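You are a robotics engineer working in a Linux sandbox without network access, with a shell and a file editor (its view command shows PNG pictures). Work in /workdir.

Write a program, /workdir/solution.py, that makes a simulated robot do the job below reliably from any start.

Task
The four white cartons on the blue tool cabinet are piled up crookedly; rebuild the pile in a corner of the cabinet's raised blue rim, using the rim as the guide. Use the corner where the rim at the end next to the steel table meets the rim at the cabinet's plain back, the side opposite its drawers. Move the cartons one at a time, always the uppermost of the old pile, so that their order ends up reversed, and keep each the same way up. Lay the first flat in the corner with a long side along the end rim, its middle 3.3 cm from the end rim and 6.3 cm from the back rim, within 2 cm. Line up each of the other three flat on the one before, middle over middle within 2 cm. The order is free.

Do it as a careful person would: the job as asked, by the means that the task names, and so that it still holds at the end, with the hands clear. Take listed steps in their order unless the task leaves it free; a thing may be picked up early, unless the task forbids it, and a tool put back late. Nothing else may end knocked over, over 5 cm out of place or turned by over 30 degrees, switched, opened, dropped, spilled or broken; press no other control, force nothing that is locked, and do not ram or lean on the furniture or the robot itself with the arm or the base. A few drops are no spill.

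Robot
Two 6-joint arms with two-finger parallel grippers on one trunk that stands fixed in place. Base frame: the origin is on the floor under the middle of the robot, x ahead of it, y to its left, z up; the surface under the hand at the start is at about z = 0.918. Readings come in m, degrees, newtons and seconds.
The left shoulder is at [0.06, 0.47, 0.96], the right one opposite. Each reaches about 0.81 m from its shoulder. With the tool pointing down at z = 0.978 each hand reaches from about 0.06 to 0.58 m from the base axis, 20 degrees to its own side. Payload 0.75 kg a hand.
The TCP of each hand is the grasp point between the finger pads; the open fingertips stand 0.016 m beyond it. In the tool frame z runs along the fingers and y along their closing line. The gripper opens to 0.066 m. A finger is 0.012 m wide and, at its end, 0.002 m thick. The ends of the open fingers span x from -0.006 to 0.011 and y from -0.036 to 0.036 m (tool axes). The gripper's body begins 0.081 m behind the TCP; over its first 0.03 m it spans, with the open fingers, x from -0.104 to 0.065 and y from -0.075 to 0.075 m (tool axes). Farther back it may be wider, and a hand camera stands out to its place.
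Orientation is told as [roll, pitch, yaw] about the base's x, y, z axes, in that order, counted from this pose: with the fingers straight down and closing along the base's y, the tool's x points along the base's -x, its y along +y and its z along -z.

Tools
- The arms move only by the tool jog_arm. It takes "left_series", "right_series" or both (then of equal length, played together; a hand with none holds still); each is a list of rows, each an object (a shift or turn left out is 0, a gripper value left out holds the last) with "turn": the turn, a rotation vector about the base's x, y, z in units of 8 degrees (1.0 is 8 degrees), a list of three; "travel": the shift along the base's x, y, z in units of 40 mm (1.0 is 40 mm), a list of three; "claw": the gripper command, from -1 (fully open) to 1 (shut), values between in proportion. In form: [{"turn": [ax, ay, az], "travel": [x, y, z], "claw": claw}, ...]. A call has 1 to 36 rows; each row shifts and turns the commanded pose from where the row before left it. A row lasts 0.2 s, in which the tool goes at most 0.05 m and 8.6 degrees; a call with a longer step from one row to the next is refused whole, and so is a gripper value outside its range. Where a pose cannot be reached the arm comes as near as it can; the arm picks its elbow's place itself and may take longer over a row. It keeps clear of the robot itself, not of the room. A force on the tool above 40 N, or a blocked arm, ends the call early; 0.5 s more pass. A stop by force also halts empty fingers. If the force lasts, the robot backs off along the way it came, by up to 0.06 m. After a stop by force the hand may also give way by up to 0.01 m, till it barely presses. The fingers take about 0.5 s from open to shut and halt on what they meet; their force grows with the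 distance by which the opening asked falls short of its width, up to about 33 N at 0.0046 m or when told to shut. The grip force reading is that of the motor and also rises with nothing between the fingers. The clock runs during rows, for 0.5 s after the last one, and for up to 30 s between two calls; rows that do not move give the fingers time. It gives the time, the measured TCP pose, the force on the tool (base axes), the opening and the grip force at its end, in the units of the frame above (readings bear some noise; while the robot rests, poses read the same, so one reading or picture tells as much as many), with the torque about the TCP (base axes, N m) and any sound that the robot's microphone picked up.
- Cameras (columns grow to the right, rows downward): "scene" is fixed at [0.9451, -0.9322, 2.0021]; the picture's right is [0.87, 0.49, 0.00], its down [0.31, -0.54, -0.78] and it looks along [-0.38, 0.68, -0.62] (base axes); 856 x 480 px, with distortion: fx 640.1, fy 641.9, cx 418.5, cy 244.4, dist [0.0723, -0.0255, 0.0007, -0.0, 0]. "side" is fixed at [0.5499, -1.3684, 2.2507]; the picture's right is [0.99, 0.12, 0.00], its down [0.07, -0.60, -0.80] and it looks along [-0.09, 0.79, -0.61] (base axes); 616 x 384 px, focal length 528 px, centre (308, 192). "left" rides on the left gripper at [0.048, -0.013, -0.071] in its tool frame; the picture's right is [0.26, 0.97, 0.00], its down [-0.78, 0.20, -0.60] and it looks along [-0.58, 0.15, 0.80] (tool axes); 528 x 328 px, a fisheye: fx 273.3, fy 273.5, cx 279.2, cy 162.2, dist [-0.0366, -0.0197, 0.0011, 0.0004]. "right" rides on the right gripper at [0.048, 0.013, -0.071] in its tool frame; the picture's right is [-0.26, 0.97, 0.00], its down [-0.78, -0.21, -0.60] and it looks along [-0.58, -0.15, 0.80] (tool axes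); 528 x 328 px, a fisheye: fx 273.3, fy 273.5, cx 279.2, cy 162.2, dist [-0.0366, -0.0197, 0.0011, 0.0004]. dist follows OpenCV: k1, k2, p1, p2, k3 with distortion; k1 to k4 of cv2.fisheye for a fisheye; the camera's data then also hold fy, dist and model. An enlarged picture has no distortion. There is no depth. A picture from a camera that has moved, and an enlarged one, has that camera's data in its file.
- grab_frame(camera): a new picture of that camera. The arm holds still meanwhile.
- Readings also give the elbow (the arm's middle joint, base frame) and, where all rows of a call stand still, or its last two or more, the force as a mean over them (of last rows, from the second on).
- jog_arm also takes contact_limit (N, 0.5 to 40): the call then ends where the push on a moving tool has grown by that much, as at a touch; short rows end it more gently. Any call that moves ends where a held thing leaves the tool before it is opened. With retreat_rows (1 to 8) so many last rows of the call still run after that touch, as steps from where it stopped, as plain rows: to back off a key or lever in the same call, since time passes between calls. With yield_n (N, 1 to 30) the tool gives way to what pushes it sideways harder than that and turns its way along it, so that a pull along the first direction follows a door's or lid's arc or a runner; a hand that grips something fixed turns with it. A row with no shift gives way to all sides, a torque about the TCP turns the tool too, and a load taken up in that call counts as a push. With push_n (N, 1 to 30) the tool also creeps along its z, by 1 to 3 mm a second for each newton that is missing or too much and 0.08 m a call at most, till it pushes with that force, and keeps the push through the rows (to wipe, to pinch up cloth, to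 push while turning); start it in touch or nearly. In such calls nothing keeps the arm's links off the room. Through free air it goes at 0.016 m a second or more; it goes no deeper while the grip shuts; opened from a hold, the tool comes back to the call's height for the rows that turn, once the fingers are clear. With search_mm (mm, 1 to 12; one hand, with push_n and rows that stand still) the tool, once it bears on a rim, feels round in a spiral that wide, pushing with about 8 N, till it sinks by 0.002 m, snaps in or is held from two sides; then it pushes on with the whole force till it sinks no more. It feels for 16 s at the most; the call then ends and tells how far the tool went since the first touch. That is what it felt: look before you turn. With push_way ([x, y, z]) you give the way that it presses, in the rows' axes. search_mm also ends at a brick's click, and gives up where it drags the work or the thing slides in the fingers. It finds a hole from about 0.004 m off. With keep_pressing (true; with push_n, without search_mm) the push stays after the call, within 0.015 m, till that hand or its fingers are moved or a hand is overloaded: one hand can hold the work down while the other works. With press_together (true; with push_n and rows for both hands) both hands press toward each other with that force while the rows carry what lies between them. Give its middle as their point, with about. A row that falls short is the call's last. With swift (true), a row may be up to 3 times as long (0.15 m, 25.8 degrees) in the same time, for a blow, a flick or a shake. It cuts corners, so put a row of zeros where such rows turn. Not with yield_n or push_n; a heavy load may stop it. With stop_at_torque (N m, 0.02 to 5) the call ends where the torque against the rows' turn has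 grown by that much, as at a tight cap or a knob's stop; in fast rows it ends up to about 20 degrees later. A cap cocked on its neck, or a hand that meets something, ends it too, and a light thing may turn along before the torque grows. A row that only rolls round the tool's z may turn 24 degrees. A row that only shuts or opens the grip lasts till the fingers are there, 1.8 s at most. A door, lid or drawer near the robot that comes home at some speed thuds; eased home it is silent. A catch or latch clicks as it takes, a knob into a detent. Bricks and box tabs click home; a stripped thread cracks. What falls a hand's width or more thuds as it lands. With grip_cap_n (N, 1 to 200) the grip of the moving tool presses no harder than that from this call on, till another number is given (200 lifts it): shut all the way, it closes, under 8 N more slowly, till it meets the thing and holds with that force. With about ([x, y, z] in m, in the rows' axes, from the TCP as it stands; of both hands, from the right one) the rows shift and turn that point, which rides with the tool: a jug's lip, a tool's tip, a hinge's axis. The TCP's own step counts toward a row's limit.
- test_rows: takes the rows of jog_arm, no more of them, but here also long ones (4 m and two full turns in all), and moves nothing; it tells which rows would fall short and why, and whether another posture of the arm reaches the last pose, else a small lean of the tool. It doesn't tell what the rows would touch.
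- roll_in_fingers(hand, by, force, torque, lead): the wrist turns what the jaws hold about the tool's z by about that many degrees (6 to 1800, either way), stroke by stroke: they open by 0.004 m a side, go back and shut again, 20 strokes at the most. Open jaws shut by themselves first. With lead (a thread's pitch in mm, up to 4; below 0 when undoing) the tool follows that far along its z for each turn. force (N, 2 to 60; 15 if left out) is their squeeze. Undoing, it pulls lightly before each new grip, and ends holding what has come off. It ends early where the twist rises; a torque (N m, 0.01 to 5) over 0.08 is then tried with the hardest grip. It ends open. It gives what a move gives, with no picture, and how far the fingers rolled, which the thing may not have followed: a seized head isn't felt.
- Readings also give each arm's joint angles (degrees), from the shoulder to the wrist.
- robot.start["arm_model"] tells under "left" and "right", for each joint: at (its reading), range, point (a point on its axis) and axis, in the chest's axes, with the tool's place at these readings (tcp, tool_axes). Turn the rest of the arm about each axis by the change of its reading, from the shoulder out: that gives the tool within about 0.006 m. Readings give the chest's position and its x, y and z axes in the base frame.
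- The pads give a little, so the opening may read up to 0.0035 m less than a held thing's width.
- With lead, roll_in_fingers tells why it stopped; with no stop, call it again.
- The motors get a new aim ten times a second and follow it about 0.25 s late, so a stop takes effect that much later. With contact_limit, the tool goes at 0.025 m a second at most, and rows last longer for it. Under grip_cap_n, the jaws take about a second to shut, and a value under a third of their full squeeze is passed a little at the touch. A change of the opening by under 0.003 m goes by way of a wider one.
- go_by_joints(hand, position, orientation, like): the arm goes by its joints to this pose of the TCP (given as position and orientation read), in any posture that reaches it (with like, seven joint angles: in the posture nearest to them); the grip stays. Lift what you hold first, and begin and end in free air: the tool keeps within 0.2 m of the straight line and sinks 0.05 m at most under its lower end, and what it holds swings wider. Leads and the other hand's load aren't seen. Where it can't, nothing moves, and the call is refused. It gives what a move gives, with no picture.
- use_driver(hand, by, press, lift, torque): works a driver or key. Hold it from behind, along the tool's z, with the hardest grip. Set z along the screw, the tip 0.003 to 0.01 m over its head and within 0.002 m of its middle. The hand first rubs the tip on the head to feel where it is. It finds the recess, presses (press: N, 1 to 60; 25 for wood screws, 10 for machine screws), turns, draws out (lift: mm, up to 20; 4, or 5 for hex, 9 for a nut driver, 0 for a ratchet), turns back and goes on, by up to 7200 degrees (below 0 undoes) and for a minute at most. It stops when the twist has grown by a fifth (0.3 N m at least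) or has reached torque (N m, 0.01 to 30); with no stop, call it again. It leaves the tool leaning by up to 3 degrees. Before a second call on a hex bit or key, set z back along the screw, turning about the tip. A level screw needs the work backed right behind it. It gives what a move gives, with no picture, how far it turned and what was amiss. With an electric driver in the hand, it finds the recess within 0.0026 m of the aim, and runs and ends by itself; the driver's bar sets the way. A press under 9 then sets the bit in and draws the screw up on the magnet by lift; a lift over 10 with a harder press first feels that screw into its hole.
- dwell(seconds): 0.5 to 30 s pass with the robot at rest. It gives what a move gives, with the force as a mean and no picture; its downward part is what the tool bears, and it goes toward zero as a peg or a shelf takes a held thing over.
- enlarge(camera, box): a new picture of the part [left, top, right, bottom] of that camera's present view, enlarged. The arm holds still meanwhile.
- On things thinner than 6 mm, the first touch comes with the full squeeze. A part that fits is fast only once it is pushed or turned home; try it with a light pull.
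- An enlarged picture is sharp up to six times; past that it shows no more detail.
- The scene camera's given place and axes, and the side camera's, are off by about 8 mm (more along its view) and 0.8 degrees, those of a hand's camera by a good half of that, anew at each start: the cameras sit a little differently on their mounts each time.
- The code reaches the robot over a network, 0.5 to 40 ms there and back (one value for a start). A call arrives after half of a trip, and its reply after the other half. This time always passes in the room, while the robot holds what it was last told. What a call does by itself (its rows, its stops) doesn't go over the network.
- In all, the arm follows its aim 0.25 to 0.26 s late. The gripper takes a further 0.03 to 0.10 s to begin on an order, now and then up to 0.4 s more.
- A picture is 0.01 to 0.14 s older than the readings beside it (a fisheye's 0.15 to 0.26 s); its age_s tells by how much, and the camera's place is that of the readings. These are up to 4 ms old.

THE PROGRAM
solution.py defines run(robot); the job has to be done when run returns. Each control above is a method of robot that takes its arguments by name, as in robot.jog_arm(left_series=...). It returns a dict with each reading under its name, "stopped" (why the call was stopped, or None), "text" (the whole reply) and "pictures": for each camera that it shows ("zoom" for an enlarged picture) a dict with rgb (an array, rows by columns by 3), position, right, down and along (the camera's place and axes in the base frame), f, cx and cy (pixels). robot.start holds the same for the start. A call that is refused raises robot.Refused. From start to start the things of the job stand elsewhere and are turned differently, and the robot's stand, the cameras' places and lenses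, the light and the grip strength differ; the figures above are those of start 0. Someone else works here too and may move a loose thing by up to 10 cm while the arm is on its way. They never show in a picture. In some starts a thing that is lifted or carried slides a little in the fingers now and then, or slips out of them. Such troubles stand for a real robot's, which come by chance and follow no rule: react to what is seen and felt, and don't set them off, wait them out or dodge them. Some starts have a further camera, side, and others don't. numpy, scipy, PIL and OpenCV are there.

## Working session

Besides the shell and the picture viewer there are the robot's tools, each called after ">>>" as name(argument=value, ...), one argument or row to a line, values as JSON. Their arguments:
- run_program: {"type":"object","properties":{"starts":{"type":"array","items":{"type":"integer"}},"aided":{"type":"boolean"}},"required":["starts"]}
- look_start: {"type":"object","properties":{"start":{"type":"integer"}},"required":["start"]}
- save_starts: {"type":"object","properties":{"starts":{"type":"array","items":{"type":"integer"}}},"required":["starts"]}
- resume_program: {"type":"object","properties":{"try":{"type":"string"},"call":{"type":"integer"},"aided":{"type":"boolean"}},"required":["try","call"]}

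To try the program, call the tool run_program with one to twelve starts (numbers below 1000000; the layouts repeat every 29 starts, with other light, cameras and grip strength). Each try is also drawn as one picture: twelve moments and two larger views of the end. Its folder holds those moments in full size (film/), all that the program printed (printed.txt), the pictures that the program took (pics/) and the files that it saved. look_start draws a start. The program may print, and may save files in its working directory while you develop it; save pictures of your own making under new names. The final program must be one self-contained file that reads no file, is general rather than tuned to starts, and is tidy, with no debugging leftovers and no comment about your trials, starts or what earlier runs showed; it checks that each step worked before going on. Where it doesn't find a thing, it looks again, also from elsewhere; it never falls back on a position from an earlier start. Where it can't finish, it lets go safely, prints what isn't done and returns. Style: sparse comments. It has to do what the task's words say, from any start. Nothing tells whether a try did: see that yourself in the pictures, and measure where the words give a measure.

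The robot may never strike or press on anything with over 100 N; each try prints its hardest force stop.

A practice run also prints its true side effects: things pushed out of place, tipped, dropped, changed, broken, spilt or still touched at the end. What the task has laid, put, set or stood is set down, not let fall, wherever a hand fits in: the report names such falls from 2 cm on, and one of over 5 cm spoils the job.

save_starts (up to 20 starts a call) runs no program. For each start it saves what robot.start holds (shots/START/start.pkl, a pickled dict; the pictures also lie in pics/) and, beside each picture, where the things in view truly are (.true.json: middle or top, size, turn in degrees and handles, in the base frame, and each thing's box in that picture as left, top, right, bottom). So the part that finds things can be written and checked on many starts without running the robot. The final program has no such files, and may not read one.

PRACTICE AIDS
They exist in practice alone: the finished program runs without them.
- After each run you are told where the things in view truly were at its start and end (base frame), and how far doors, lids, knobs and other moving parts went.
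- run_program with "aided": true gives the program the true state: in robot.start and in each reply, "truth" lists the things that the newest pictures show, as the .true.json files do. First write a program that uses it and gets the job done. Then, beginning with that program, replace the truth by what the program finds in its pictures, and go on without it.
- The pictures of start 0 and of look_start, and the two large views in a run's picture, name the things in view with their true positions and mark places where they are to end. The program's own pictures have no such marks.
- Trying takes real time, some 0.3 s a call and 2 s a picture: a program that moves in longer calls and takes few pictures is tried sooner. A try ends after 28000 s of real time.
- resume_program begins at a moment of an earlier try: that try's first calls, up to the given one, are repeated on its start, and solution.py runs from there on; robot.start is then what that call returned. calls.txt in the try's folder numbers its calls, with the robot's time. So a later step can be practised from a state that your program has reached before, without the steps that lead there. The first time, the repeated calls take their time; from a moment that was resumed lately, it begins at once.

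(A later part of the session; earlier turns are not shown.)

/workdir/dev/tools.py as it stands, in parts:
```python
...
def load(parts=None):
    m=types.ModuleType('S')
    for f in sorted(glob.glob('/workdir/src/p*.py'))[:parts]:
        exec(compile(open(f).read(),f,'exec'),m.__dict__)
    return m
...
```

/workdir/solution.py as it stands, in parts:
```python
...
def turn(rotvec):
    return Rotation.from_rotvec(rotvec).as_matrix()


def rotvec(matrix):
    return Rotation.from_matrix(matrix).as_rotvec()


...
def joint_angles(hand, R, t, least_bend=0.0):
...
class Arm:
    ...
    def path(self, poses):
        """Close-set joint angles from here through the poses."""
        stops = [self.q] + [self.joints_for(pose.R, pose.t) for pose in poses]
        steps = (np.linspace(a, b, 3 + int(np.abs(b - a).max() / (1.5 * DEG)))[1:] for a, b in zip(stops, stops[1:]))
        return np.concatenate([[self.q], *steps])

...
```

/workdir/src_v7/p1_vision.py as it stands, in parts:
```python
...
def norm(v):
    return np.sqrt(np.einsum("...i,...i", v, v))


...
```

View /workdir/view/end030.png

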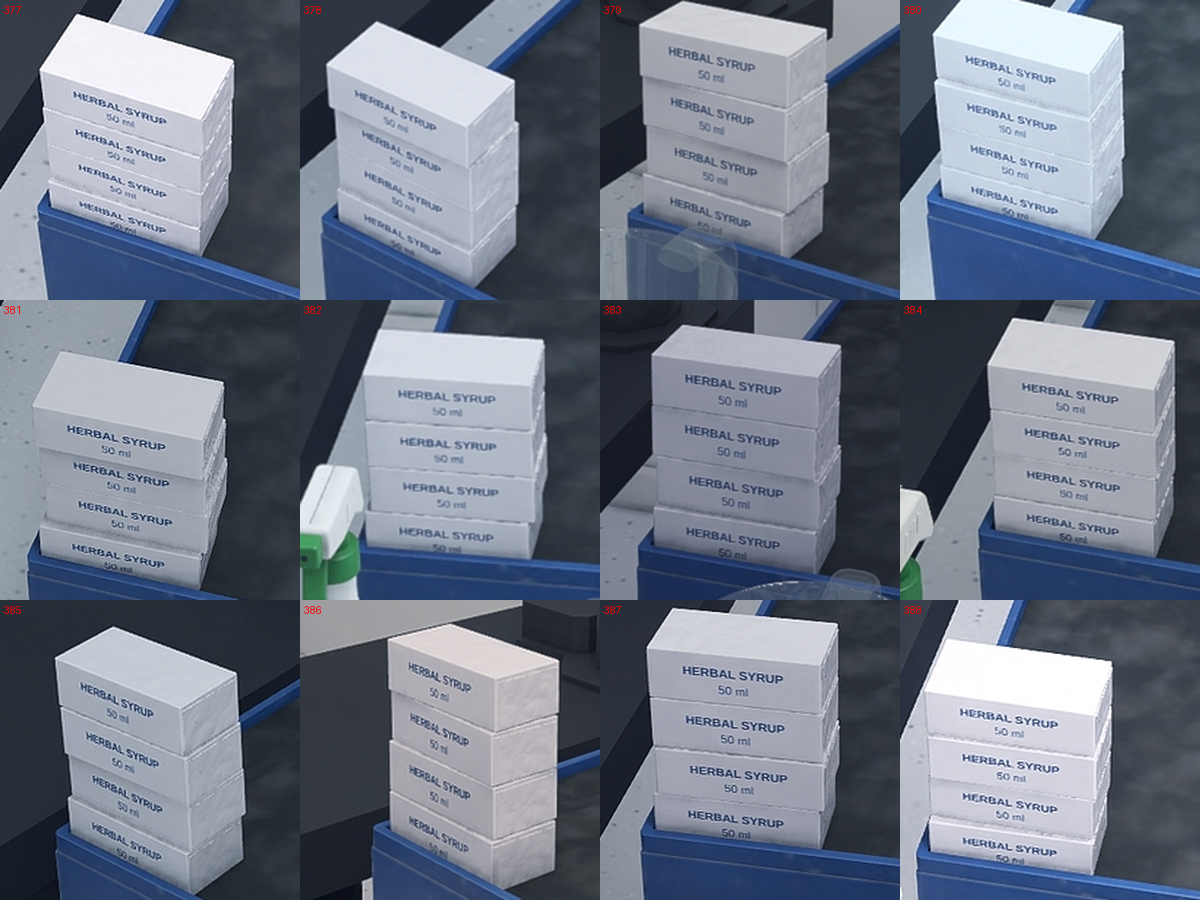

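```bash
cd /workdir && cat > dev/_m3.py <<'E'
import glob,json,sys,numpy as np
from PIL import Image,ImageDraw
d='runs/030_start386/'
calls=[l.split() for l in open(d+'calls.txt')]
pc=[c for c in calls if c[3] in('grab_frame','enlarge')]
fs=[f for f in sorted(glob.glob(d+'pics/*.png')) if '/000_' not in f]
print(len(pc),len(fs))
for f in fs[-75:]: print(f.split('/')[-1],end=' ')
j=json.load(open(fs[-1][:-4]+'.json')); print(j.keys())
E
python3 dev/_m3.py; cat dev/_v.py
```

```text
119 119
128_left.png 131_left.png 135_left.png 136_zoom.png 137_zoom.png 142_left.png 149_left.png 150_zoom.png 151_zoom.png 152_zoom.png 153_zoom.png 156_left.png 157_zoom.png 158_zoom.png 162_left.png 168_left.png 173_left.png 179_zoom.png 180_zoom.png 181_zoom.png 183_zoom.png 186_left.png 187_zoom.png 188_zoom.png 191_left.png 198_left.png 202_left.png 206_left.png 207_zoom.png 208_zoom.png 212_left.png 216_left.png 217_zoom.png 218_zoom.png 223_left.png 224_zoom.png 225_zoom.png 226_zoom.png 227_zoom.png 230_left.png 231_zoom.png 232_zoom.png 235_left.png 240_left.png 244_left.png 247_left.png 248_zoom.png 249_zoom.png 255_left.png 256_zoom.png 257_zoom.png 260_left.png 266_left.png 267_zoom.png 268_zoom.png 272_zoom.png 273_zoom.png 276_left.png 277_zoom.png 278_zoom.png 281_left.png 286_left.png 291_left.png 294_left.png 295_zoom.png 296_zoom.png 299_left.png 303_left.png 304_zoom.png 305_zoom.png 310_left.png 311_zoom.png 312_zoom.png 315_zoom.png 316_zoom.png dict_keys(['position', 'right', 'down', 'along', 'f', 'cx', 'cy', 'age_s'])
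from dev.replay import *
F=Fake(sys.argv[1]); ims=[]
for i in map(int,sys.argv[2:]):
    for c in F.log[i][2]['pictures']:
        im=cv2.imread(F.paths[i,c]); im=cv2.resize(im,None,fx=360/im.shape[0],fy=360/im.shape[0]); ims.append(label(im,'%d %s'%(i,c)))
sheet(ims,3,'s.png')
```

View /workdir/runs/030_start388/film.png

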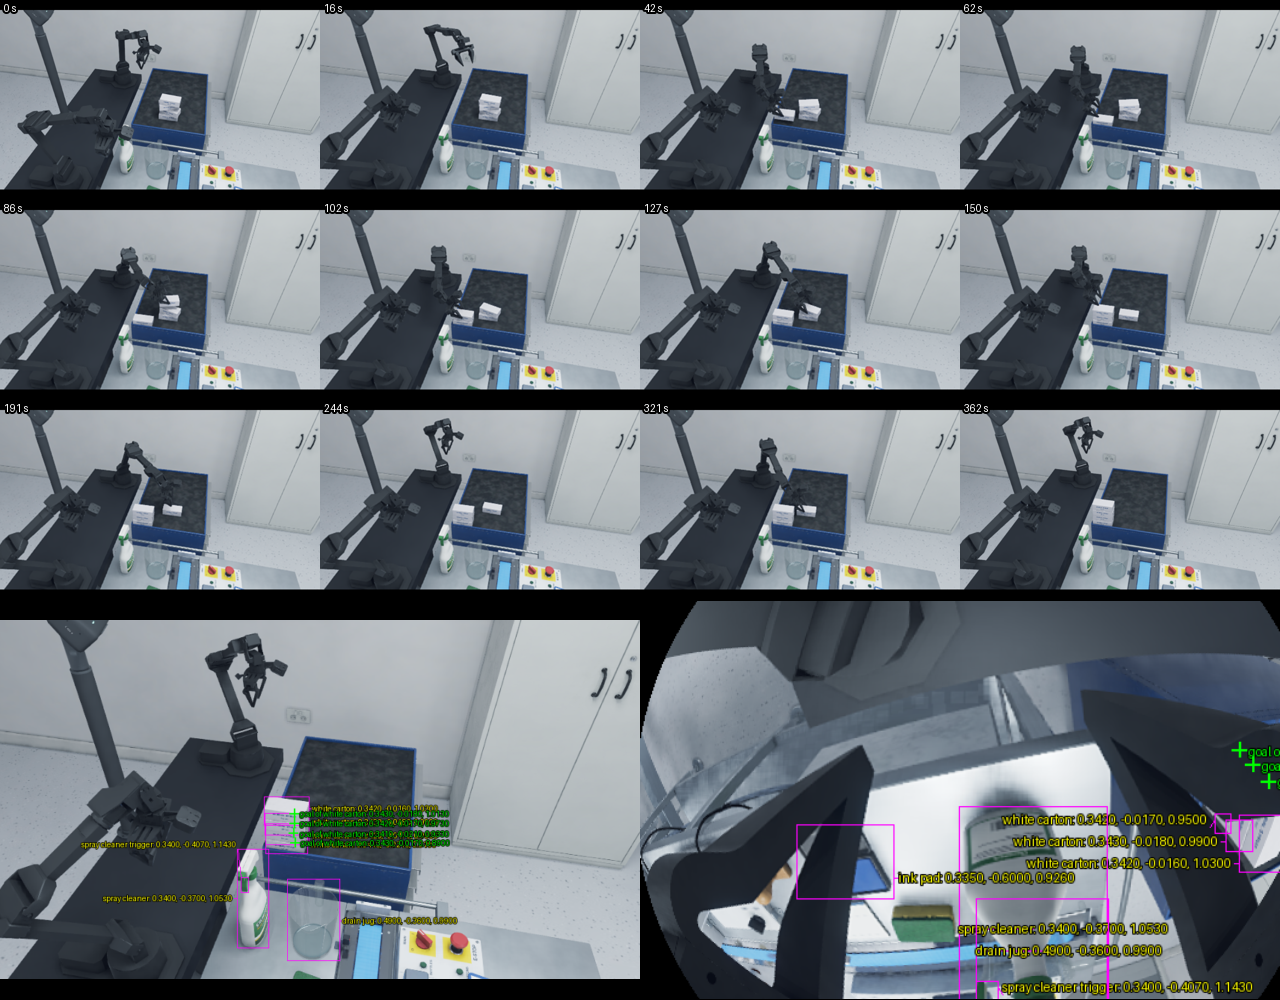

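View /workdir/runs/030_start385/film.png

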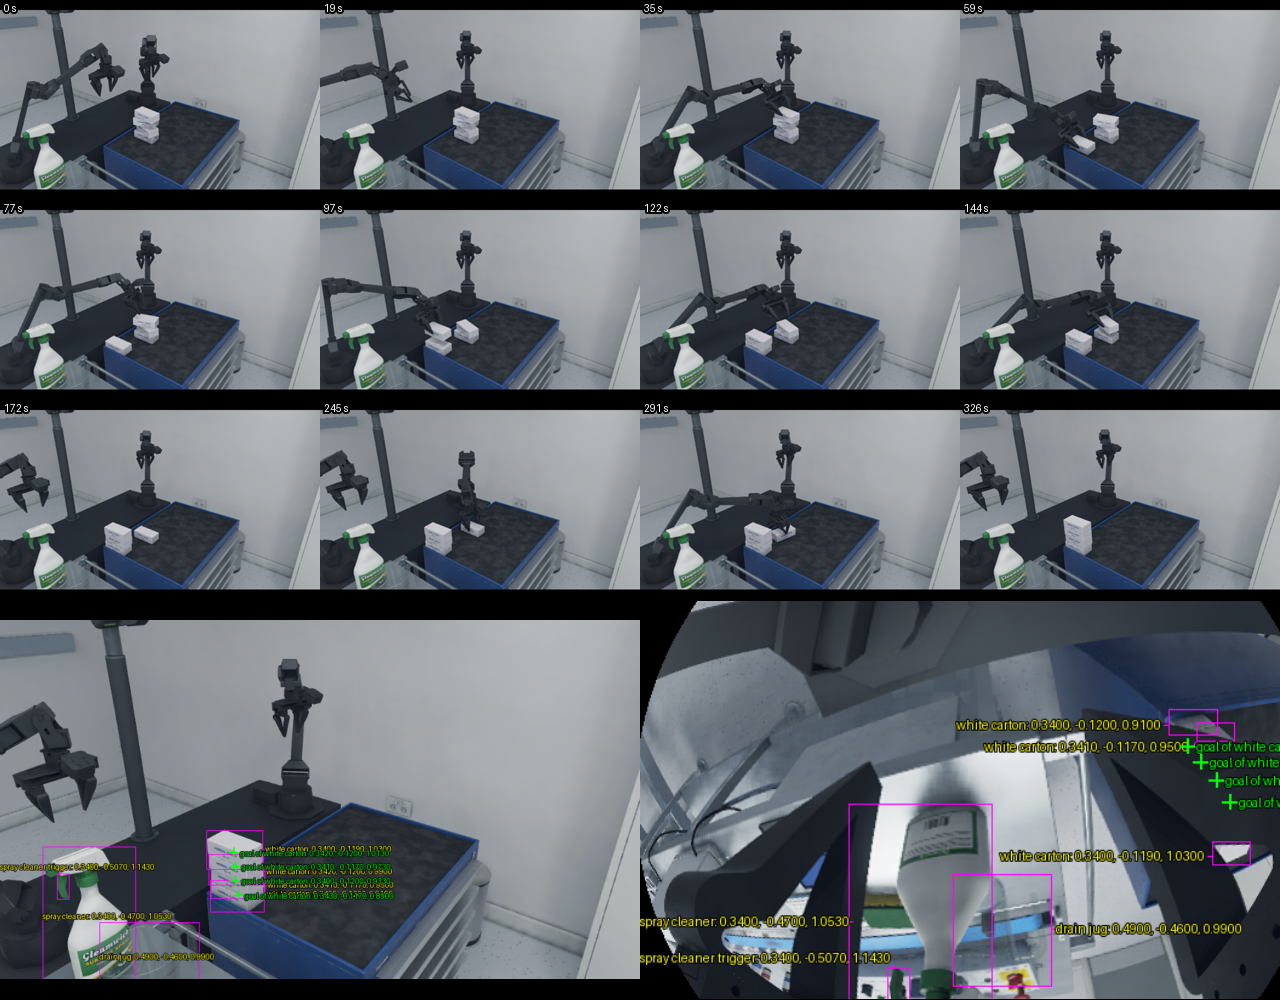

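```bash
cd /workdir && python3 - <<'E'
import json,numpy as np
from PIL import Image,ImageDraw
d='runs/030_start386/pics/'
names=['247_left','248_zoom','249_zoom','255_left','256_zoom','257_zoom']
out=Image.new('RGB',(1500,620))
for i,n in enumerate(names):
    im=Image.open(d+n+'.png').convert('RGB').resize((500,310)); ImageDraw.Draw(im).text((4,4),n,fill='red'); out.paste(im,(i%3*500,i//3*310))
out.save('view/s386.png')
import sys; sys.path.insert(0,'.')
import solution as S
for n in ['244_left','247_left','255_left','294_left','299_left']:
    j=json.load(open(d+n+'.json')); A=np.array([j['right'],j['down'],j['along']]).T
    M=np.array([[.26,.97,0],[-.78,.2,-.6],[-.58,.15,.8]]).T
    R=S.turn(S.rotvec(A@np.linalg.inv(M))); t=np.array(j['position'])-R@[.048,-.013,-.071]
    print(n,np.round(t,3),np.round(S.joint_angles('left',R,t)/S.DEG))
E
```

```text
244_left [0.518 0.066 0.945] [-53.  44.  69.  62.  43. -91.]
247_left [ 0.369 -0.068  1.075] [-74.  55.  24.  51.  81. -73.]
255_left [0.458 0.067 0.948] [ -60.   39.   78.   67.   49. -101.]
294_left [ 0.371 -0.069  1.068] [-75.  55.  27.  53.  79. -77.]
299_left [ 0.369 -0.063  1.054] [-75.  55.  30.  57.  80. -80.]
```

View /workdir/view/s386.png

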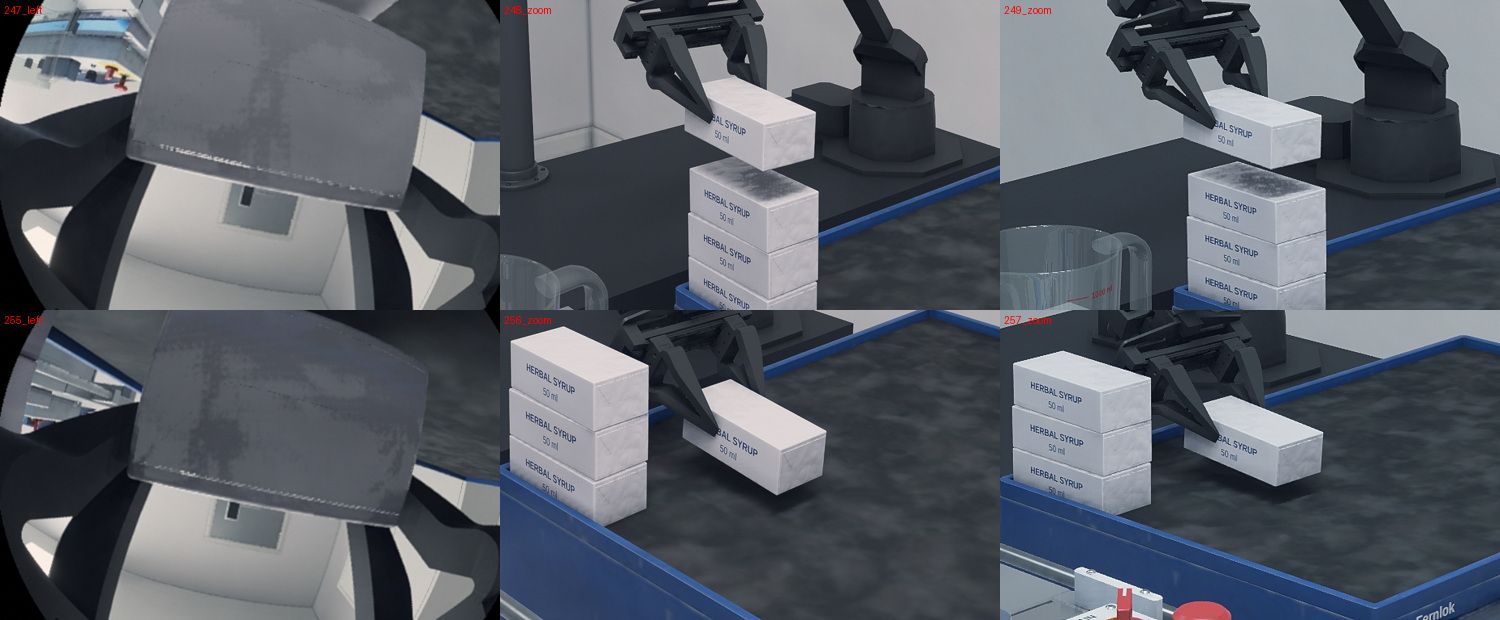

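```bash
cd /workdir && cat > dev/_f.py <<'E'
from dev.tools import *
S=load()
rows=[]
for f in sorted(glob.glob('/workdir/runs/02[3479]_*/rec.pkl')):
    L=pickle.load(open(f,'rb'))['log']
    for i,(n,k,r) in enumerate(L):
        if n!='jog_arm': continue
        h='left' if 'left_series' in k else 'right'
        R=S.Rotation.from_euler('xyz',r[h+'_orientation'],degrees=True).as_matrix()@S.TOOL_DOWN
        q=S.joint_angles(h,R,np.array(r[h+'_position']))/S.DEG
        st=bool(r['stopped'] and 'force' in r['stopped'])
        rows.append((q[2],np.linalg.norm(r[h+'_contact_force']),st,q[4]))
        if st: print(f.split('/')[-2],i,h,fmt(q,'%.0f'),fmt(r[h+'_contact_force'],'%.0f'),fmt(r[h+'_position'],'%.3f'))
A=np.array(rows)
for lo,hi in zip((0,22,25,28,31,34,38,45,60),(22,25,28,31,34,38,45,60,180)):
    s=A[(A[:,0]>=lo)&(A[:,0]<hi)]
    if len(s): print(lo,hi,len(s),'F median %.0f p90 %.0f p99 %.0f max %.0f'%(*np.percentile(s[:,1],(50,90,99)),s[:,1].max()),'stops',int(s[:,2].sum()))
E
./py dev/_f.py; cat dev/t_plan.py | head -60
```

```text
024_start312 65 left -52 39 52 33 69 -73 4 -5 4 0.486 0.089 1.029
024_start312 83 left -51 41 51 40 69 -77 -3 1 2 0.507 0.100 1.028
027_start335 262 left -77 54 30 55 78 -78 -6 27 -11 0.350 -0.081 1.060
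029_start366 28 right 56 51 27 -37 72 65 -19 -28 -13 0.501 -0.016 1.075
0 22 38 F median 13 p90 26 p99 36 max 36 stops 0
22 25 21 F median 20 p90 29 p99 34 max 34 stops 0
25 28 72 F median 14 p90 26 p99 34 max 36 stops 1
28 31 66 F median 17 p90 27 p99 34 max 35 stops 1
31 34 105 F median 13 p90 26 p99 32 max 34 stops 0
34 38 254 F median 11 p90 22 p99 29 max 33 stops 0
38 45 687 F median 11 p90 20 p99 25 max 31 stops 0
45 60 1326 F median 9 p90 19 p99 24 max 32 stops 2
60 180 1816 F median 6 p90 12 p99 16 max 23 stops 0
from dev.tools import *
import time
S=load()
for s in map(int,sys.argv[1:]):
    t0=time.time(); print(s,' '.join(dry(S,offline(S,s))),'%.0fs'%(time.time()-t0),flush=True)
```

>>> run_program(
  starts=[389,390,391,392,393,394,395,396,397,398,399,400],
  aided=false,
)

```text
start 389: the program ran to its end; ended at 210 s after 179 calls; force stops 0; side effects: none; picture: runs/031_start389/film.png
truly, at the start (base frame, m): white carton middle [0.606, 0.19, 1.03], turned -95.0 degrees; tool cabinet top top [0.5, 0.33, 0.89], turned 90.0 degrees; white carton middle [0.596, 0.195, 0.99], turned -74.0 degrees; white carton middle [0.607, 0.19, 0.95], turned -108.0 degrees; white carton middle [0.601, 0.19, 0.91], turned -90.0 degrees; spray cleaner trigger middle [0.34, -0.357, 1.143], turned to -0.0 degrees (shut 0.0, open 20.0); spray cleaner middle [0.34, -0.32, 1.053], turned 90.0 degrees; ink pad middle [0.335, -0.55, 0.926], turned 90.0 degrees; drain jug middle [0.49, -0.31, 0.99], turned 90.0 degrees; sponge middle [0.495, -0.475, 0.934]; rubber stamp middle [0.34, -0.68, 0.957], turned 90.0 degrees; batch record pad middle [0.485, -0.63, 0.921], turned 90.0 degrees; stop gate middle [0.572, -0.706, 0.981], turned to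 0.0 degrees (shut 0.0, open 90.0)
truly, at the end (base frame, m): white carton middle [0.341, 0.032, 0.91], turned -90.0 degrees; tool cabinet top top [0.5, 0.33, 0.89], turned 90.0 degrees; white carton middle [0.342, 0.034, 0.95], turned -91.0 degrees; white carton middle [0.345, 0.032, 0.99], turned -90.0 degrees; white carton middle [0.343, 0.032, 1.03], turned -91.0 degrees; spray cleaner trigger middle [0.34, -0.357, 1.143], turned to -0.0 degrees (shut 0.0, open 20.0); spray cleaner middle [0.34, -0.32, 1.053], turned 90.0 degrees; ink pad middle [0.335, -0.55, 0.926], turned 90.0 degrees; drain jug middle [0.49, -0.31, 0.99], turned 90.0 degrees; rubber stamp middle [0.34, -0.68, 0.957], turned 90.0 degrees; sponge middle [0.495, -0.475, 0.934]
truly, parts that move: spray cleaner trigger turns from 0 (shut) to 20 (open) degrees: -0 at the start, -0 to -0 on the way, -0 at the end; stop gate turns from 0 (shut) to 90 (open) degrees: 0 at the start, 0 to 0 on the way, 0 at the end; top tool cabinet drawer slides from 0 (shut) to 375 (open) mm: 0 at the start, 0 to 0 on the way, 0 at the end; second tool cabinet drawer slides from 0 (shut) to 375 (open) mm: 0 at the start, 0 to 0 on the way, 0 at the end; third tool cabinet drawer slides from 0 (shut) to 375 (open) mm: 0 at the start, 0 to 0 on the way, 0 at the end; fourth tool cabinet drawer slides from 0 (shut) to 375 (open) mm: 0 at the start, 0 to 0 on the way, 0 at the end
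Done: the four cartons are piled in the corner.

start 390: the program ran to its end; ended at 422 s after 308 calls; force stops 0; side effects: none; picture: runs/031_start390/film.png
truly, at the start (base frame, m): white carton middle [0.495, 0.123, 1.03], turned -95.0 degrees; tool cabinet top top [0.5, 0.23, 0.89], turned 90.0 degrees; white carton middle [0.485, 0.128, 0.99], turned -74.0 degrees; white carton middle [0.496, 0.123, 0.95], turned -108.0 degrees; white carton middle [0.49, 0.123, 0.91], turned -90.0 degrees; spray cleaner trigger middle [0.34, -0.457, 1.143], turned to -0.0 degrees (shut 0.0, open 20.0); spray cleaner middle [0.34, -0.42, 1.053], turned 90.0 degrees; drain jug middle [0.49, -0.41, 0.99], turned 90.0 degrees; ink pad middle [0.335, -0.65, 0.926], turned 90.0 degrees; sponge middle [0.495, -0.575, 0.934]; rubber stamp middle [0.34, -0.78, 0.957], turned 90.0 degrees; batch record pad middle [0.485, -0.73, 0.921], turned 90.0 degrees
truly, at the end (base frame, m): white carton middle [0.341, -0.071, 0.91], turned -89.0 degrees; tool cabinet top top [0.5, 0.23, 0.89], turned 90.0 degrees; white carton middle [0.341, -0.067, 0.95], turned -90.0 degrees; white carton middle [0.342, -0.069, 0.99], turned -91.0 degrees; white carton middle [0.341, -0.067, 1.03], turned 91.0 degrees; spray cleaner trigger middle [0.34, -0.457, 1.143], turned to -0.0 degrees (shut 0.0, open 20.0); spray cleaner middle [0.34, -0.42, 1.053], turned 90.0 degrees; drain jug middle [0.49, -0.41, 0.99], turned 90.0 degrees; ink pad middle [0.335, -0.65, 0.926], turned 90.0 degrees
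truly, parts that move: spray cleaner trigger turns from 0 (shut) to 20 (open) degrees: -0 at the start, -0 to -0 on the way, -0 at the end; top tool cabinet drawer slides from 0 (shut) to 375 (open) mm: 0 at the start, 0 to 0 on the way, 0 at the end; second tool cabinet drawer slides from 0 (shut) to 375 (open) mm: 0 at the start, 0 to 0 on the way, 0 at the end; third tool cabinet drawer slides from 0 (shut) to 375 (open) mm: 0 at the start, 0 to 0 on the way, 0 at the end; fourth tool cabinet drawer slides from 0 (shut) to 375 (open) mm: 0 at the start, 0 to 0 on the way, 0 at the end
Looking again, since a move ended early (stopped in row 8 (left hand): the held thing left the tool; the commanded pose is now the measured one).
Looking again, since a carton has moved.
Looking again, since a move ended early (stopped in row 11 (right hand): the held thing left the tool; the commanded pose is now the measured one).
Looking again, since the carton hung by its edge.
Done: the four cartons are piled in the corner.

start 391: the program ran to its end; ended at 252 s after 207 calls; force stops 0; side effects: none; picture: runs/031_start391/film.png
truly, at the start (base frame, m): white carton middle [0.495, 0.325, 1.03], turned -95.0 degrees; tool cabinet top top [0.5, 0.28, 0.89], turned 90.0 degrees; white carton middle [0.485, 0.33, 0.99], turned -74.0 degrees; white carton middle [0.496, 0.325, 0.95], turned -108.0 degrees; white carton middle [0.49, 0.325, 0.91], turned -90.0 degrees; spray cleaner trigger middle [0.34, -0.407, 1.143], turned to -0.0 degrees (shut 0.0, open 20.0); spray cleaner middle [0.34, -0.37, 1.053], turned 90.0 degrees; drain jug middle [0.49, -0.36, 0.99], turned 90.0 degrees; ink pad middle [0.335, -0.6, 0.926], turned 90.0 degrees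; sponge middle [0.495, -0.525, 0.934]; rubber stamp middle [0.34, -0.73, 0.957], turned 90.0 degrees; batch record pad middle [0.485, -0.68, 0.921], turned 90.0 degrees; stop gate middle [0.572, -0.756, 0.981], turned to 0.0 degrees (shut 0.0, open 90.0)
truly, at the end (base frame, m): white carton middle [0.341, -0.022, 0.91], turned -90.0 degrees; tool cabinet top top [0.5, 0.28, 0.89], turned 90.0 degrees; white carton middle [0.343, -0.017, 0.95], turned -90.0 degrees; white carton middle [0.343, -0.017, 0.99], turned -90.0 degrees; white carton middle [0.343, -0.019, 1.03], turned -90.0 degrees; spray cleaner trigger middle [0.34, -0.407, 1.143], turned to -0.0 degrees (shut 0.0, open 20.0); spray cleaner middle [0.34, -0.37, 1.053], turned 90.0 degrees; ink pad middle [0.335, -0.6, 0.926], turned 90.0 degrees; drain jug middle [0.49, -0.36, 0.99], turned 90.0 degrees
truly, parts that move: spray cleaner trigger turns from 0 (shut) to 20 (open) degrees: -0 at the start, -0 to -0 on the way, -0 at the end; stop gate turns from 0 (shut) to 90 (open) degrees: 0 at the start, 0 to 0 on the way, 0 at the end; top tool cabinet drawer slides from 0 (shut) to 375 (open) mm: 0 at the start, 0 to 0 on the way, 0 at the end; second tool cabinet drawer slides from 0 (shut) to 375 (open) mm: 0 at the start, 0 to 0 on the way, 0 at the end; third tool cabinet drawer slides from 0 (shut) to 375 (open) mm: 0 at the start, 0 to 0 on the way, 0 at the end; fourth tool cabinet drawer slides from 0 (shut) to 375 (open) mm: 0 at the start, 0 to 0 on the way, 0 at the end
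Looking again, since the carton hung by its edge.
Done: the four cartons are piled in the corner.

start 392: the program ran to its end; ended at 227 s after 175 calls; force stops 0; side effects: none; picture: runs/031_start392/film.png
truly, at the start (base frame, m): white carton middle [0.569, 0.29, 1.03], turned -95.0 degrees; tool cabinet top top [0.5, 0.43, 0.89], turned 90.0 degrees; white carton middle [0.559, 0.295, 0.99], turned -74.0 degrees; white carton middle [0.57, 0.29, 0.95], turned -108.0 degrees; white carton middle [0.564, 0.29, 0.91], turned -90.0 degrees; spray cleaner trigger middle [0.34, -0.257, 1.143], turned to -0.0 degrees (shut 0.0, open 20.0); ink pad middle [0.335, -0.45, 0.926], turned 90.0 degrees; rubber stamp middle [0.34, -0.58, 0.957], turned 90.0 degrees; spray cleaner middle [0.34, -0.22, 1.053], turned 90.0 degrees; batch record pad middle [0.485, -0.53, 0.921], turned 90.0 degrees; sponge middle [0.495, -0.375, 0.934]; stop gate middle [0.572, -0.606, 0.981], turned to 0.0 degrees (shut 0.0, open 90.0); drain jug middle [0.49, -0.21, 0.99], turned 90.0 degrees
truly, at the end (base frame, m): white carton middle [0.341, 0.129, 0.91], turned 89.0 degrees; tool cabinet top top [0.5, 0.43, 0.89], turned 90.0 degrees; white carton middle [0.341, 0.134, 0.95], turned -90.0 degrees; white carton middle [0.342, 0.13, 0.99], turned 90.0 degrees; white carton middle [0.341, 0.138, 1.03], turned -89.0 degrees; spray cleaner trigger middle [0.34, -0.257, 1.143], turned to -0.0 degrees (shut 0.0, open 20.0); spray cleaner middle [0.34, -0.22, 1.053], turned 90.0 degrees; ink pad middle [0.335, -0.45, 0.926], turned 90.0 degrees; rubber stamp middle [0.34, -0.58, 0.957], turned 90.0 degrees; drain jug middle [0.49, -0.21, 0.99], turned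 90.0 degrees; sponge middle [0.495, -0.375, 0.934]
truly, parts that move: spray cleaner trigger turns from 0 (shut) to 20 (open) degrees: -0 at the start, -0 to -0 on the way, -0 at the end; stop gate turns from 0 (shut) to 90 (open) degrees: 0 at the start, 0 to 0 on the way, 0 at the end; top tool cabinet drawer slides from 0 (shut) to 375 (open) mm: 0 at the start, 0 to 0 on the way, 0 at the end; second tool cabinet drawer slides from 0 (shut) to 375 (open) mm: 0 at the start, 0 to 0 on the way, 0 at the end; third tool cabinet drawer slides from 0 (shut) to 375 (open) mm: 0 at the start, 0 to 0 on the way, 0 at the end; fourth tool cabinet drawer slides from 0 (shut) to 375 (open) mm: 0 at the start, 0 to 0 on the way, 0 at the end
Done: the four cartons are piled in the corner.

start 393: the program ran to its end; ended at 272 s after 216 calls; force stops 0; side effects: none; picture: runs/031_start393/film.png
truly, at the start (base frame, m): white carton middle [0.545, 0.046, 1.03], turned -95.0 degrees; tool cabinet top top [0.55, 0.23, 0.89], turned 90.0 degrees; white carton middle [0.535, 0.051, 0.99], turned -74.0 degrees; white carton middle [0.546, 0.046, 0.95], turned -108.0 degrees; white carton middle [0.54, 0.046, 0.91], turned -90.0 degrees; spray cleaner trigger middle [0.39, -0.457, 1.143], turned to -0.0 degrees (shut 0.0, open 20.0); spray cleaner middle [0.39, -0.42, 1.053], turned 90.0 degrees; drain jug middle [0.54, -0.41, 0.99], turned 90.0 degrees
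truly, at the end (base frame, m): white carton middle [0.391, -0.07, 0.91], turned -90.0 degrees; tool cabinet top top [0.55, 0.23, 0.89], turned 90.0 degrees; white carton middle [0.393, -0.068, 0.95], turned -89.0 degrees; white carton middle [0.393, -0.071, 0.99], turned -90.0 degrees; white carton middle [0.392, -0.071, 1.03], turned -89.0 degrees; spray cleaner trigger middle [0.39, -0.457, 1.143], turned to -0.0 degrees (shut 0.0, open 20.0); spray cleaner middle [0.39, -0.42, 1.053], turned 90.0 degrees
truly, parts that move: spray cleaner trigger turns from 0 (shut) to 20 (open) degrees: -0 at the start, -0 to -0 on the way, -0 at the end; top tool cabinet drawer slides from 0 (shut) to 375 (open) mm: 0 at the start, 0 to 0 on the way, 0 at the end; second tool cabinet drawer slides from 0 (shut) to 375 (open) mm: 0 at the start, 0 to 0 on the way, 0 at the end; third tool cabinet drawer slides from 0 (shut) to 375 (open) mm: 0 at the start, 0 to 0 on the way, 0 at the end; fourth tool cabinet drawer slides from 0 (shut) to 375 (open) mm: 0 at the start, 0 to 0 on the way, 0 at the end
Done: the four cartons are piled in the corner.

start 394: the program ran to its end; ended at 347 s after 231 calls; force stops 0; side effects: none; picture: runs/031_start394/film.png
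truly, at the start (base frame, m): white carton middle [0.495, 0.087, 1.03], turned -95.0 degrees; tool cabinet top top [0.5, 0.33, 0.89], turned 90.0 degrees; white carton middle [0.485, 0.092, 0.99], turned -74.0 degrees; white carton middle [0.496, 0.087, 0.95], turned -108.0 degrees; white carton middle [0.49, 0.087, 0.91], turned -90.0 degrees; spray cleaner trigger middle [0.34, -0.357, 1.143], turned to -0.0 degrees (shut 0.0, open 20.0); spray cleaner middle [0.34, -0.32, 1.053], turned 90.0 degrees; ink pad middle [0.335, -0.55, 0.926], turned 90.0 degrees; sponge middle [0.495, -0.475, 0.934]; drain jug middle [0.49, -0.31, 0.99], turned 90.0 degrees; rubber stamp middle [0.34, -0.68, 0.957], turned 90.0 degrees; batch record pad middle [0.485, -0.63, 0.921], turned 90.0 degrees; stop gate middle [0.572, -0.706, 0.981], turned to 0.0 degrees (shut 0.0, open 90.0)
truly, at the end (base frame, m): white carton middle [0.343, 0.029, 0.91], turned -89.0 degrees; tool cabinet top top [0.5, 0.33, 0.89], turned 90.0 degrees; white carton middle [0.343, 0.031, 0.95], turned -90.0 degrees; white carton middle [0.342, 0.035, 0.99], turned -90.0 degrees; white carton middle [0.341, 0.033, 1.03], turned -89.0 degrees; spray cleaner trigger middle [0.34, -0.357, 1.143], turned to -0.0 degrees (shut 0.0, open 20.0); spray cleaner middle [0.34, -0.32, 1.053], turned 90.0 degrees; ink pad middle [0.335, -0.55, 0.926], turned 90.0 degrees; drain jug middle [0.49, -0.31, 0.99], turned 90.0 degrees; rubber stamp middle [0.34, -0.68, 0.957], turned 90.0 degrees; sponge middle [0.495, -0.475, 0.934]
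truly, parts that move: spray cleaner trigger turns from 0 (shut) to 20 (open) degrees: -0 at the start, -0 to -0 on the way, -0 at the end; stop gate turns from 0 (shut) to 90 (open) degrees: 0 at the start, 0 to 0 on the way, 0 at the end; top tool cabinet drawer slides from 0 (shut) to 375 (open) mm: 0 at the start, 0 to 0 on the way, 0 at the end; second tool cabinet drawer slides from 0 (shut) to 375 (open) mm: 0 at the start, 0 to 0 on the way, 0 at the end; third tool cabinet drawer slides from 0 (shut) to 375 (open) mm: 0 at the start, 0 to 0 on the way, 0 at the end; fourth tool cabinet drawer slides from 0 (shut) to 375 (open) mm: 0 at the start, 0 to 0 on the way, 0 at the end
Looking again, since a move ended early (stopped in row 9 (left hand): the held thing left the tool; the commanded pose is now the measured one).
Looking again, since a move ended early (stopped in row 5 (left hand): the held thing left the tool; the commanded pose is now the measured one).
Done: the four cartons are piled in the corner.

start 395: the program ran to its end; ended at 260 s after 213 calls; force stops 0; side effects: none; picture: runs/031_start395/film.png
truly, at the start (base frame, m): white carton middle [0.528, -0.01, 1.03], turned -95.0 degrees; tool cabinet top top [0.5, 0.13, 0.89], turned 90.0 degrees; white carton middle [0.518, -0.005, 0.99], turned -74.0 degrees; white carton middle [0.529, -0.01, 0.95], turned -108.0 degrees; white carton middle [0.523, -0.01, 0.91], turned -90.0 degrees; spray cleaner middle [0.34, -0.52, 1.053], turned 90.0 degrees; spray cleaner trigger middle [0.34, -0.557, 1.143], turned to -0.0 degrees (shut 0.0, open 20.0)
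truly, at the end (base frame, m): white carton middle [0.34, -0.167, 0.91], turned -89.0 degrees; tool cabinet top top [0.5, 0.13, 0.89], turned 90.0 degrees; white carton middle [0.344, -0.166, 0.95], turned -90.0 degrees; white carton middle [0.343, -0.169, 0.99], turned 91.0 degrees; white carton middle [0.343, -0.168, 1.03], turned -90.0 degrees; spray cleaner trigger middle [0.34, -0.557, 1.143], turned to -0.0 degrees (shut 0.0, open 20.0); spray cleaner middle [0.34, -0.52, 1.053], turned 90.0 degrees; drain jug middle [0.49, -0.51, 0.99], turned 90.0 degrees
truly, parts that move: spray cleaner trigger turns from 0 (shut) to 20 (open) degrees: -0 at the start, -0 to -0 on the way, -0 at the end; top tool cabinet drawer slides from 0 (shut) to 375 (open) mm: 0 at the start, 0 to 0 on the way, 0 at the end; second tool cabinet drawer slides from 0 (shut) to 375 (open) mm: 0 at the start, 0 to 0 on the way, 0 at the end; third tool cabinet drawer slides from 0 (shut) to 375 (open) mm: 0 at the start, 0 to 0 on the way, 0 at the end; fourth tool cabinet drawer slides from 0 (shut) to 375 (open) mm: 0 at the start, 0 to 0 on the way, 0 at the end
Done: the four cartons are piled in the corner.

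start 396: the program ran to its end; ended at 237 s after 192 calls; force stops 0; side effects: none; picture: runs/031_start396/film.png
truly, at the start (base frame, m): white carton middle [0.411, 0.04, 1.03], turned -95.0 degrees; tool cabinet top top [0.5, 0.18, 0.89], turned 90.0 degrees; white carton middle [0.401, 0.045, 0.99], turned -74.0 degrees; white carton middle [0.412, 0.04, 0.95], turned -108.0 degrees; white carton middle [0.406, 0.04, 0.91], turned -90.0 degrees; spray cleaner middle [0.34, -0.47, 1.053], turned 90.0 degrees; spray cleaner trigger middle [0.34, -0.507, 1.143], turned to -0.0 degrees (shut 0.0, open 20.0)
truly, at the end (base frame, m): white carton middle [0.341, -0.118, 0.91], turned -89.0 degrees; tool cabinet top top [0.5, 0.18, 0.89], turned 90.0 degrees; white carton middle [0.344, -0.117, 0.95], turned -88.0 degrees; white carton middle [0.342, -0.117, 0.99], turned -88.0 degrees; white carton middle [0.343, -0.119, 1.03], turned -89.0 degrees; spray cleaner trigger middle [0.34, -0.507, 1.143], turned to -0.0 degrees (shut 0.0, open 20.0); spray cleaner middle [0.34, -0.47, 1.053], turned 90.0 degrees; drain jug middle [0.49, -0.46, 0.99], turned 90.0 degrees
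truly, parts that move: spray cleaner trigger turns from 0 (shut) to 20 (open) degrees: -0 at the start, -0 to -0 on the way, -0 at the end; top tool cabinet drawer slides from 0 (shut) to 375 (open) mm: 0 at the start, 0 to 0 on the way, 0 at the end
Looking again, since a carton is not where it was.
Done: the four cartons are piled in the corner.

start 397: the program ran to its end; ended at 202 s after 172 calls; force stops 0; side effects: none; picture: runs/031_start397/film.png
truly, at the start (base frame, m): white carton middle [0.495, -0.047, 1.03], turned -95.0 degrees; tool cabinet top top [0.5, 0.23, 0.89], turned 90.0 degrees; white carton middle [0.485, -0.042, 0.99], turned -74.0 degrees; white carton middle [0.496, -0.047, 0.95], turned -108.0 degrees; white carton middle [0.49, -0.047, 0.91], turned -90.0 degrees; spray cleaner trigger middle [0.34, -0.457, 1.143], turned to -0.0 degrees (shut 0.0, open 20.0); spray cleaner middle [0.34, -0.42, 1.053], turned 90.0 degrees; drain jug middle [0.49, -0.41, 0.99], turned 90.0 degrees
truly, at the end (base frame, m): white carton middle [0.341, -0.071, 0.91], turned -90.0 degrees; tool cabinet top top [0.5, 0.23, 0.89], turned 90.0 degrees; white carton middle [0.344, -0.07, 0.95], turned -89.0 degrees; white carton middle [0.342, -0.071, 0.99], turned -89.0 degrees; white carton middle [0.341, -0.07, 1.03], turned -90.0 degrees; spray cleaner trigger middle [0.34, -0.457, 1.143], turned to -0.0 degrees (shut 0.0, open 20.0); spray cleaner middle [0.34, -0.42, 1.053], turned 90.0 degrees; drain jug middle [0.49, -0.41, 0.99], turned 90.0 degrees; ink pad middle [0.335, -0.65, 0.926], turned 90.0 degrees
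truly, parts that move: spray cleaner trigger turns from 0 (shut) to 20 (open) degrees: -0 at the start, -0 to -0 on the way, -0 at the end; top tool cabinet drawer slides from 0 (shut) to 375 (open) mm: 0 at the start, 0 to 0 on the way, 0 at the end; second tool cabinet drawer slides from 0 (shut) to 375 (open) mm: 0 at the start, 0 to 0 on the way, 0 at the end; third tool cabinet drawer slides from 0 (shut) to 375 (open) mm: 0 at the start, 0 to 0 on the way, 0 at the end; main switch turns from 0 (shut) to 90 (open) degrees: 90 at the start, 90 to 90 on the way, 90 at the end
Done: the four cartons are piled in the corner.

start 398: the program ran to its end; ended at 214 s after 177 calls; force stops 0; side effects: none; picture: runs/031_start398/film.png
truly, at the start (base frame, m): white carton middle [0.543, 0.14, 1.03], turned -95.0 degrees; tool cabinet top top [0.5, 0.28, 0.89], turned 90.0 degrees; white carton middle [0.533, 0.145, 0.99], turned -74.0 degrees; white carton middle [0.544, 0.14, 0.95], turned -108.0 degrees; white carton middle [0.538, 0.14, 0.91], turned -90.0 degrees; spray cleaner trigger middle [0.34, -0.407, 1.143], turned to -0.0 degrees (shut 0.0, open 20.0); spray cleaner middle [0.34, -0.37, 1.053], turned 90.0 degrees; ink pad middle [0.335, -0.6, 0.926], turned 90.0 degrees; drain jug middle [0.49, -0.36, 0.99], turned 90.0 degrees; sponge middle [0.495, -0.525, 0.934]; rubber stamp middle [0.34, -0.73, 0.957], turned 90.0 degrees; batch record pad middle [0.485, -0.68, 0.921], turned 90.0 degrees; stop gate middle [0.572, -0.756, 0.981], turned to 0.0 degrees (shut 0.0, open 90.0)
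truly, at the end (base frame, m): white carton middle [0.34, -0.02, 0.91], turned -89.0 degrees; tool cabinet top top [0.5, 0.28, 0.89], turned 90.0 degrees; white carton middle [0.341, -0.018, 0.95], turned -90.0 degrees; white carton middle [0.341, -0.018, 0.99], turned -90.0 degrees; white carton middle [0.34, -0.015, 1.03], turned -90.0 degrees; spray cleaner trigger middle [0.34, -0.407, 1.143], turned to -0.0 degrees (shut 0.0, open 20.0); spray cleaner middle [0.34, -0.37, 1.053], turned 90.0 degrees; ink pad middle [0.335, -0.6, 0.926], turned 90.0 degrees; drain jug middle [0.49, -0.36, 0.99], turned 90.0 degrees
truly, parts that move: spray cleaner trigger turns from 0 (shut) to 20 (open) degrees: -0 at the start, -0 to -0 on the way, -0 at the end; stop gate turns from 0 (shut) to 90 (open) degrees: 0 at the start, 0 to 0 on the way, 0 at the end; top tool cabinet drawer slides from 0 (shut) to 375 (open) mm: 0 at the start, 0 to 0 on the way, 0 at the end; second tool cabinet drawer slides from 0 (shut) to 375 (open) mm: 0 at the start, 0 to 0 on the way, 0 at the end; third tool cabinet drawer slides from 0 (shut) to 375 (open) mm: 0 at the start, 0 to 0 on the way, 0 at the end; fourth tool cabinet drawer slides from 0 (shut) to 375 (open) mm: 0 at the start, 0 to 0 on the way, 0 at the end
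Done: the four cartons are piled in the corner.

start 399: the program ran to its end; ended at 204 s after 174 calls; force stops 0; side effects: none; picture: runs/031_start399/film.png
truly, at the start (base frame, m): white carton middle [0.495, 0.097, 1.03], turned -95.0 degrees; tool cabinet top top [0.5, 0.28, 0.89], turned 90.0 degrees; white carton middle [0.485, 0.102, 0.99], turned -74.0 degrees; white carton middle [0.496, 0.097, 0.95], turned -108.0 degrees; white carton middle [0.49, 0.097, 0.91], turned -90.0 degrees; spray cleaner trigger middle [0.34, -0.407, 1.143], turned to -0.0 degrees (shut 0.0, open 20.0); spray cleaner middle [0.34, -0.37, 1.053], turned 90.0 degrees; ink pad middle [0.335, -0.6, 0.926], turned 90.0 degrees; drain jug middle [0.49, -0.36, 0.99], turned 90.0 degrees; sponge middle [0.495, -0.525, 0.934]; rubber stamp middle [0.34, -0.73, 0.957], turned 90.0 degrees; batch record pad middle [0.485, -0.68, 0.921], turned 90.0 degrees
truly, at the end (base frame, m): white carton middle [0.342, -0.02, 0.91], turned -90.0 degrees; tool cabinet top top [0.5, 0.28, 0.89], turned 90.0 degrees; white carton middle [0.343, -0.019, 0.95], turned -89.0 degrees; white carton middle [0.344, -0.019, 0.99], turned -89.0 degrees; white carton middle [0.343, -0.019, 1.03], turned -90.0 degrees; spray cleaner trigger middle [0.34, -0.407, 1.143], turned to -0.0 degrees (shut 0.0, open 20.0); spray cleaner middle [0.34, -0.37, 1.053], turned 90.0 degrees; drain jug middle [0.49, -0.36, 0.99], turned 90.0 degrees; ink pad middle [0.335, -0.6, 0.926], turned 90.0 degrees
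truly, parts that move: spray cleaner trigger turns from 0 (shut) to 20 (open) degrees: -0 at the start, -0 to -0 on the way, -0 at the end; top tool cabinet drawer slides from 0 (shut) to 375 (open) mm: 0 at the start, 0 to 0 on the way, 0 at the end; second tool cabinet drawer slides from 0 (shut) to 375 (open) mm: 0 at the start, 0 to 0 on the way, 0 at the end; third tool cabinet drawer slides from 0 (shut) to 375 (open) mm: 0 at the start, 0 to 0 on the way, 0 at the end; fourth tool cabinet drawer slides from 0 (shut) to 375 (open) mm: 0 at the start, 0 to 0 on the way, 0 at the end
Done: the four cartons are piled in the corner.

start 400: the program ran to its end; ended at 329 s after 221 calls; force stops 0; side effects: none; picture: runs/031_start400/film.png
truly, at the start (base frame, m): white carton middle [0.599, 0.14, 1.03], turned -95.0 degrees; tool cabinet top top [0.55, 0.28, 0.89], turned 90.0 degrees; white carton middle [0.589, 0.145, 0.99], turned -74.0 degrees; white carton middle [0.6, 0.14, 0.95], turned -108.0 degrees; white carton middle [0.594, 0.14, 0.91], turned -90.0 degrees; spray cleaner trigger middle [0.39, -0.407, 1.143], turned to -0.0 degrees (shut 0.0, open 20.0); spray cleaner middle [0.39, -0.37, 1.053], turned 90.0 degrees; ink pad middle [0.385, -0.6, 0.926], turned 90.0 degrees; drain jug middle [0.54, -0.36, 0.99], turned 90.0 degrees; sponge middle [0.545, -0.525, 0.934]; rubber stamp middle [0.39, -0.73, 0.957], turned 90.0 degrees; batch record pad middle [0.535, -0.68, 0.921], turned 90.0 degrees
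truly, at the end (base frame, m): white carton middle [0.39, -0.02, 0.91], turned -89.0 degrees; tool cabinet top top [0.55, 0.28, 0.89], turned 90.0 degrees; white carton middle [0.392, -0.019, 0.95], turned -90.0 degrees; white carton middle [0.393, -0.019, 0.99], turned -90.0 degrees; white carton middle [0.393, -0.019, 1.03], turned -89.0 degrees; spray cleaner trigger middle [0.39, -0.407, 1.143], turned to -0.0 degrees (shut 0.0, open 20.0); spray cleaner middle [0.39, -0.37, 1.053], turned 90.0 degrees; ink pad middle [0.385, -0.6, 0.926], turned 90.0 degrees; drain jug middle [0.54, -0.36, 0.99], turned 90.0 degrees
truly, parts that move: spray cleaner trigger turns from 0 (shut) to 20 (open) degrees: -0 at the start, -0 to -0 on the way, -0 at the end; top tool cabinet drawer slides from 0 (shut) to 375 (open) mm: 0 at the start, 0 to 0 on the way, 0 at the end; second tool cabinet drawer slides from 0 (shut) to 375 (open) mm: 0 at the start, 0 to 0 on the way, 0 at the end; third tool cabinet drawer slides from 0 (shut) to 375 (open) mm: 0 at the start, 0 to 0 on the way, 0 at the end; fourth tool cabinet drawer slides from 0 (shut) to 375 (open) mm: 0 at the start, 0 to 0 on the way, 0 at the end
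Looking again, since a move ended early (stopped in row 8 (left hand): the held thing left the tool; the commanded pose is now the measured one).
Looking again, since a move ended early (stopped in row 9 (left hand): the held thing left the tool; the commanded pose is now the measured one).
Done: the four cartons are piled in the corner.
```

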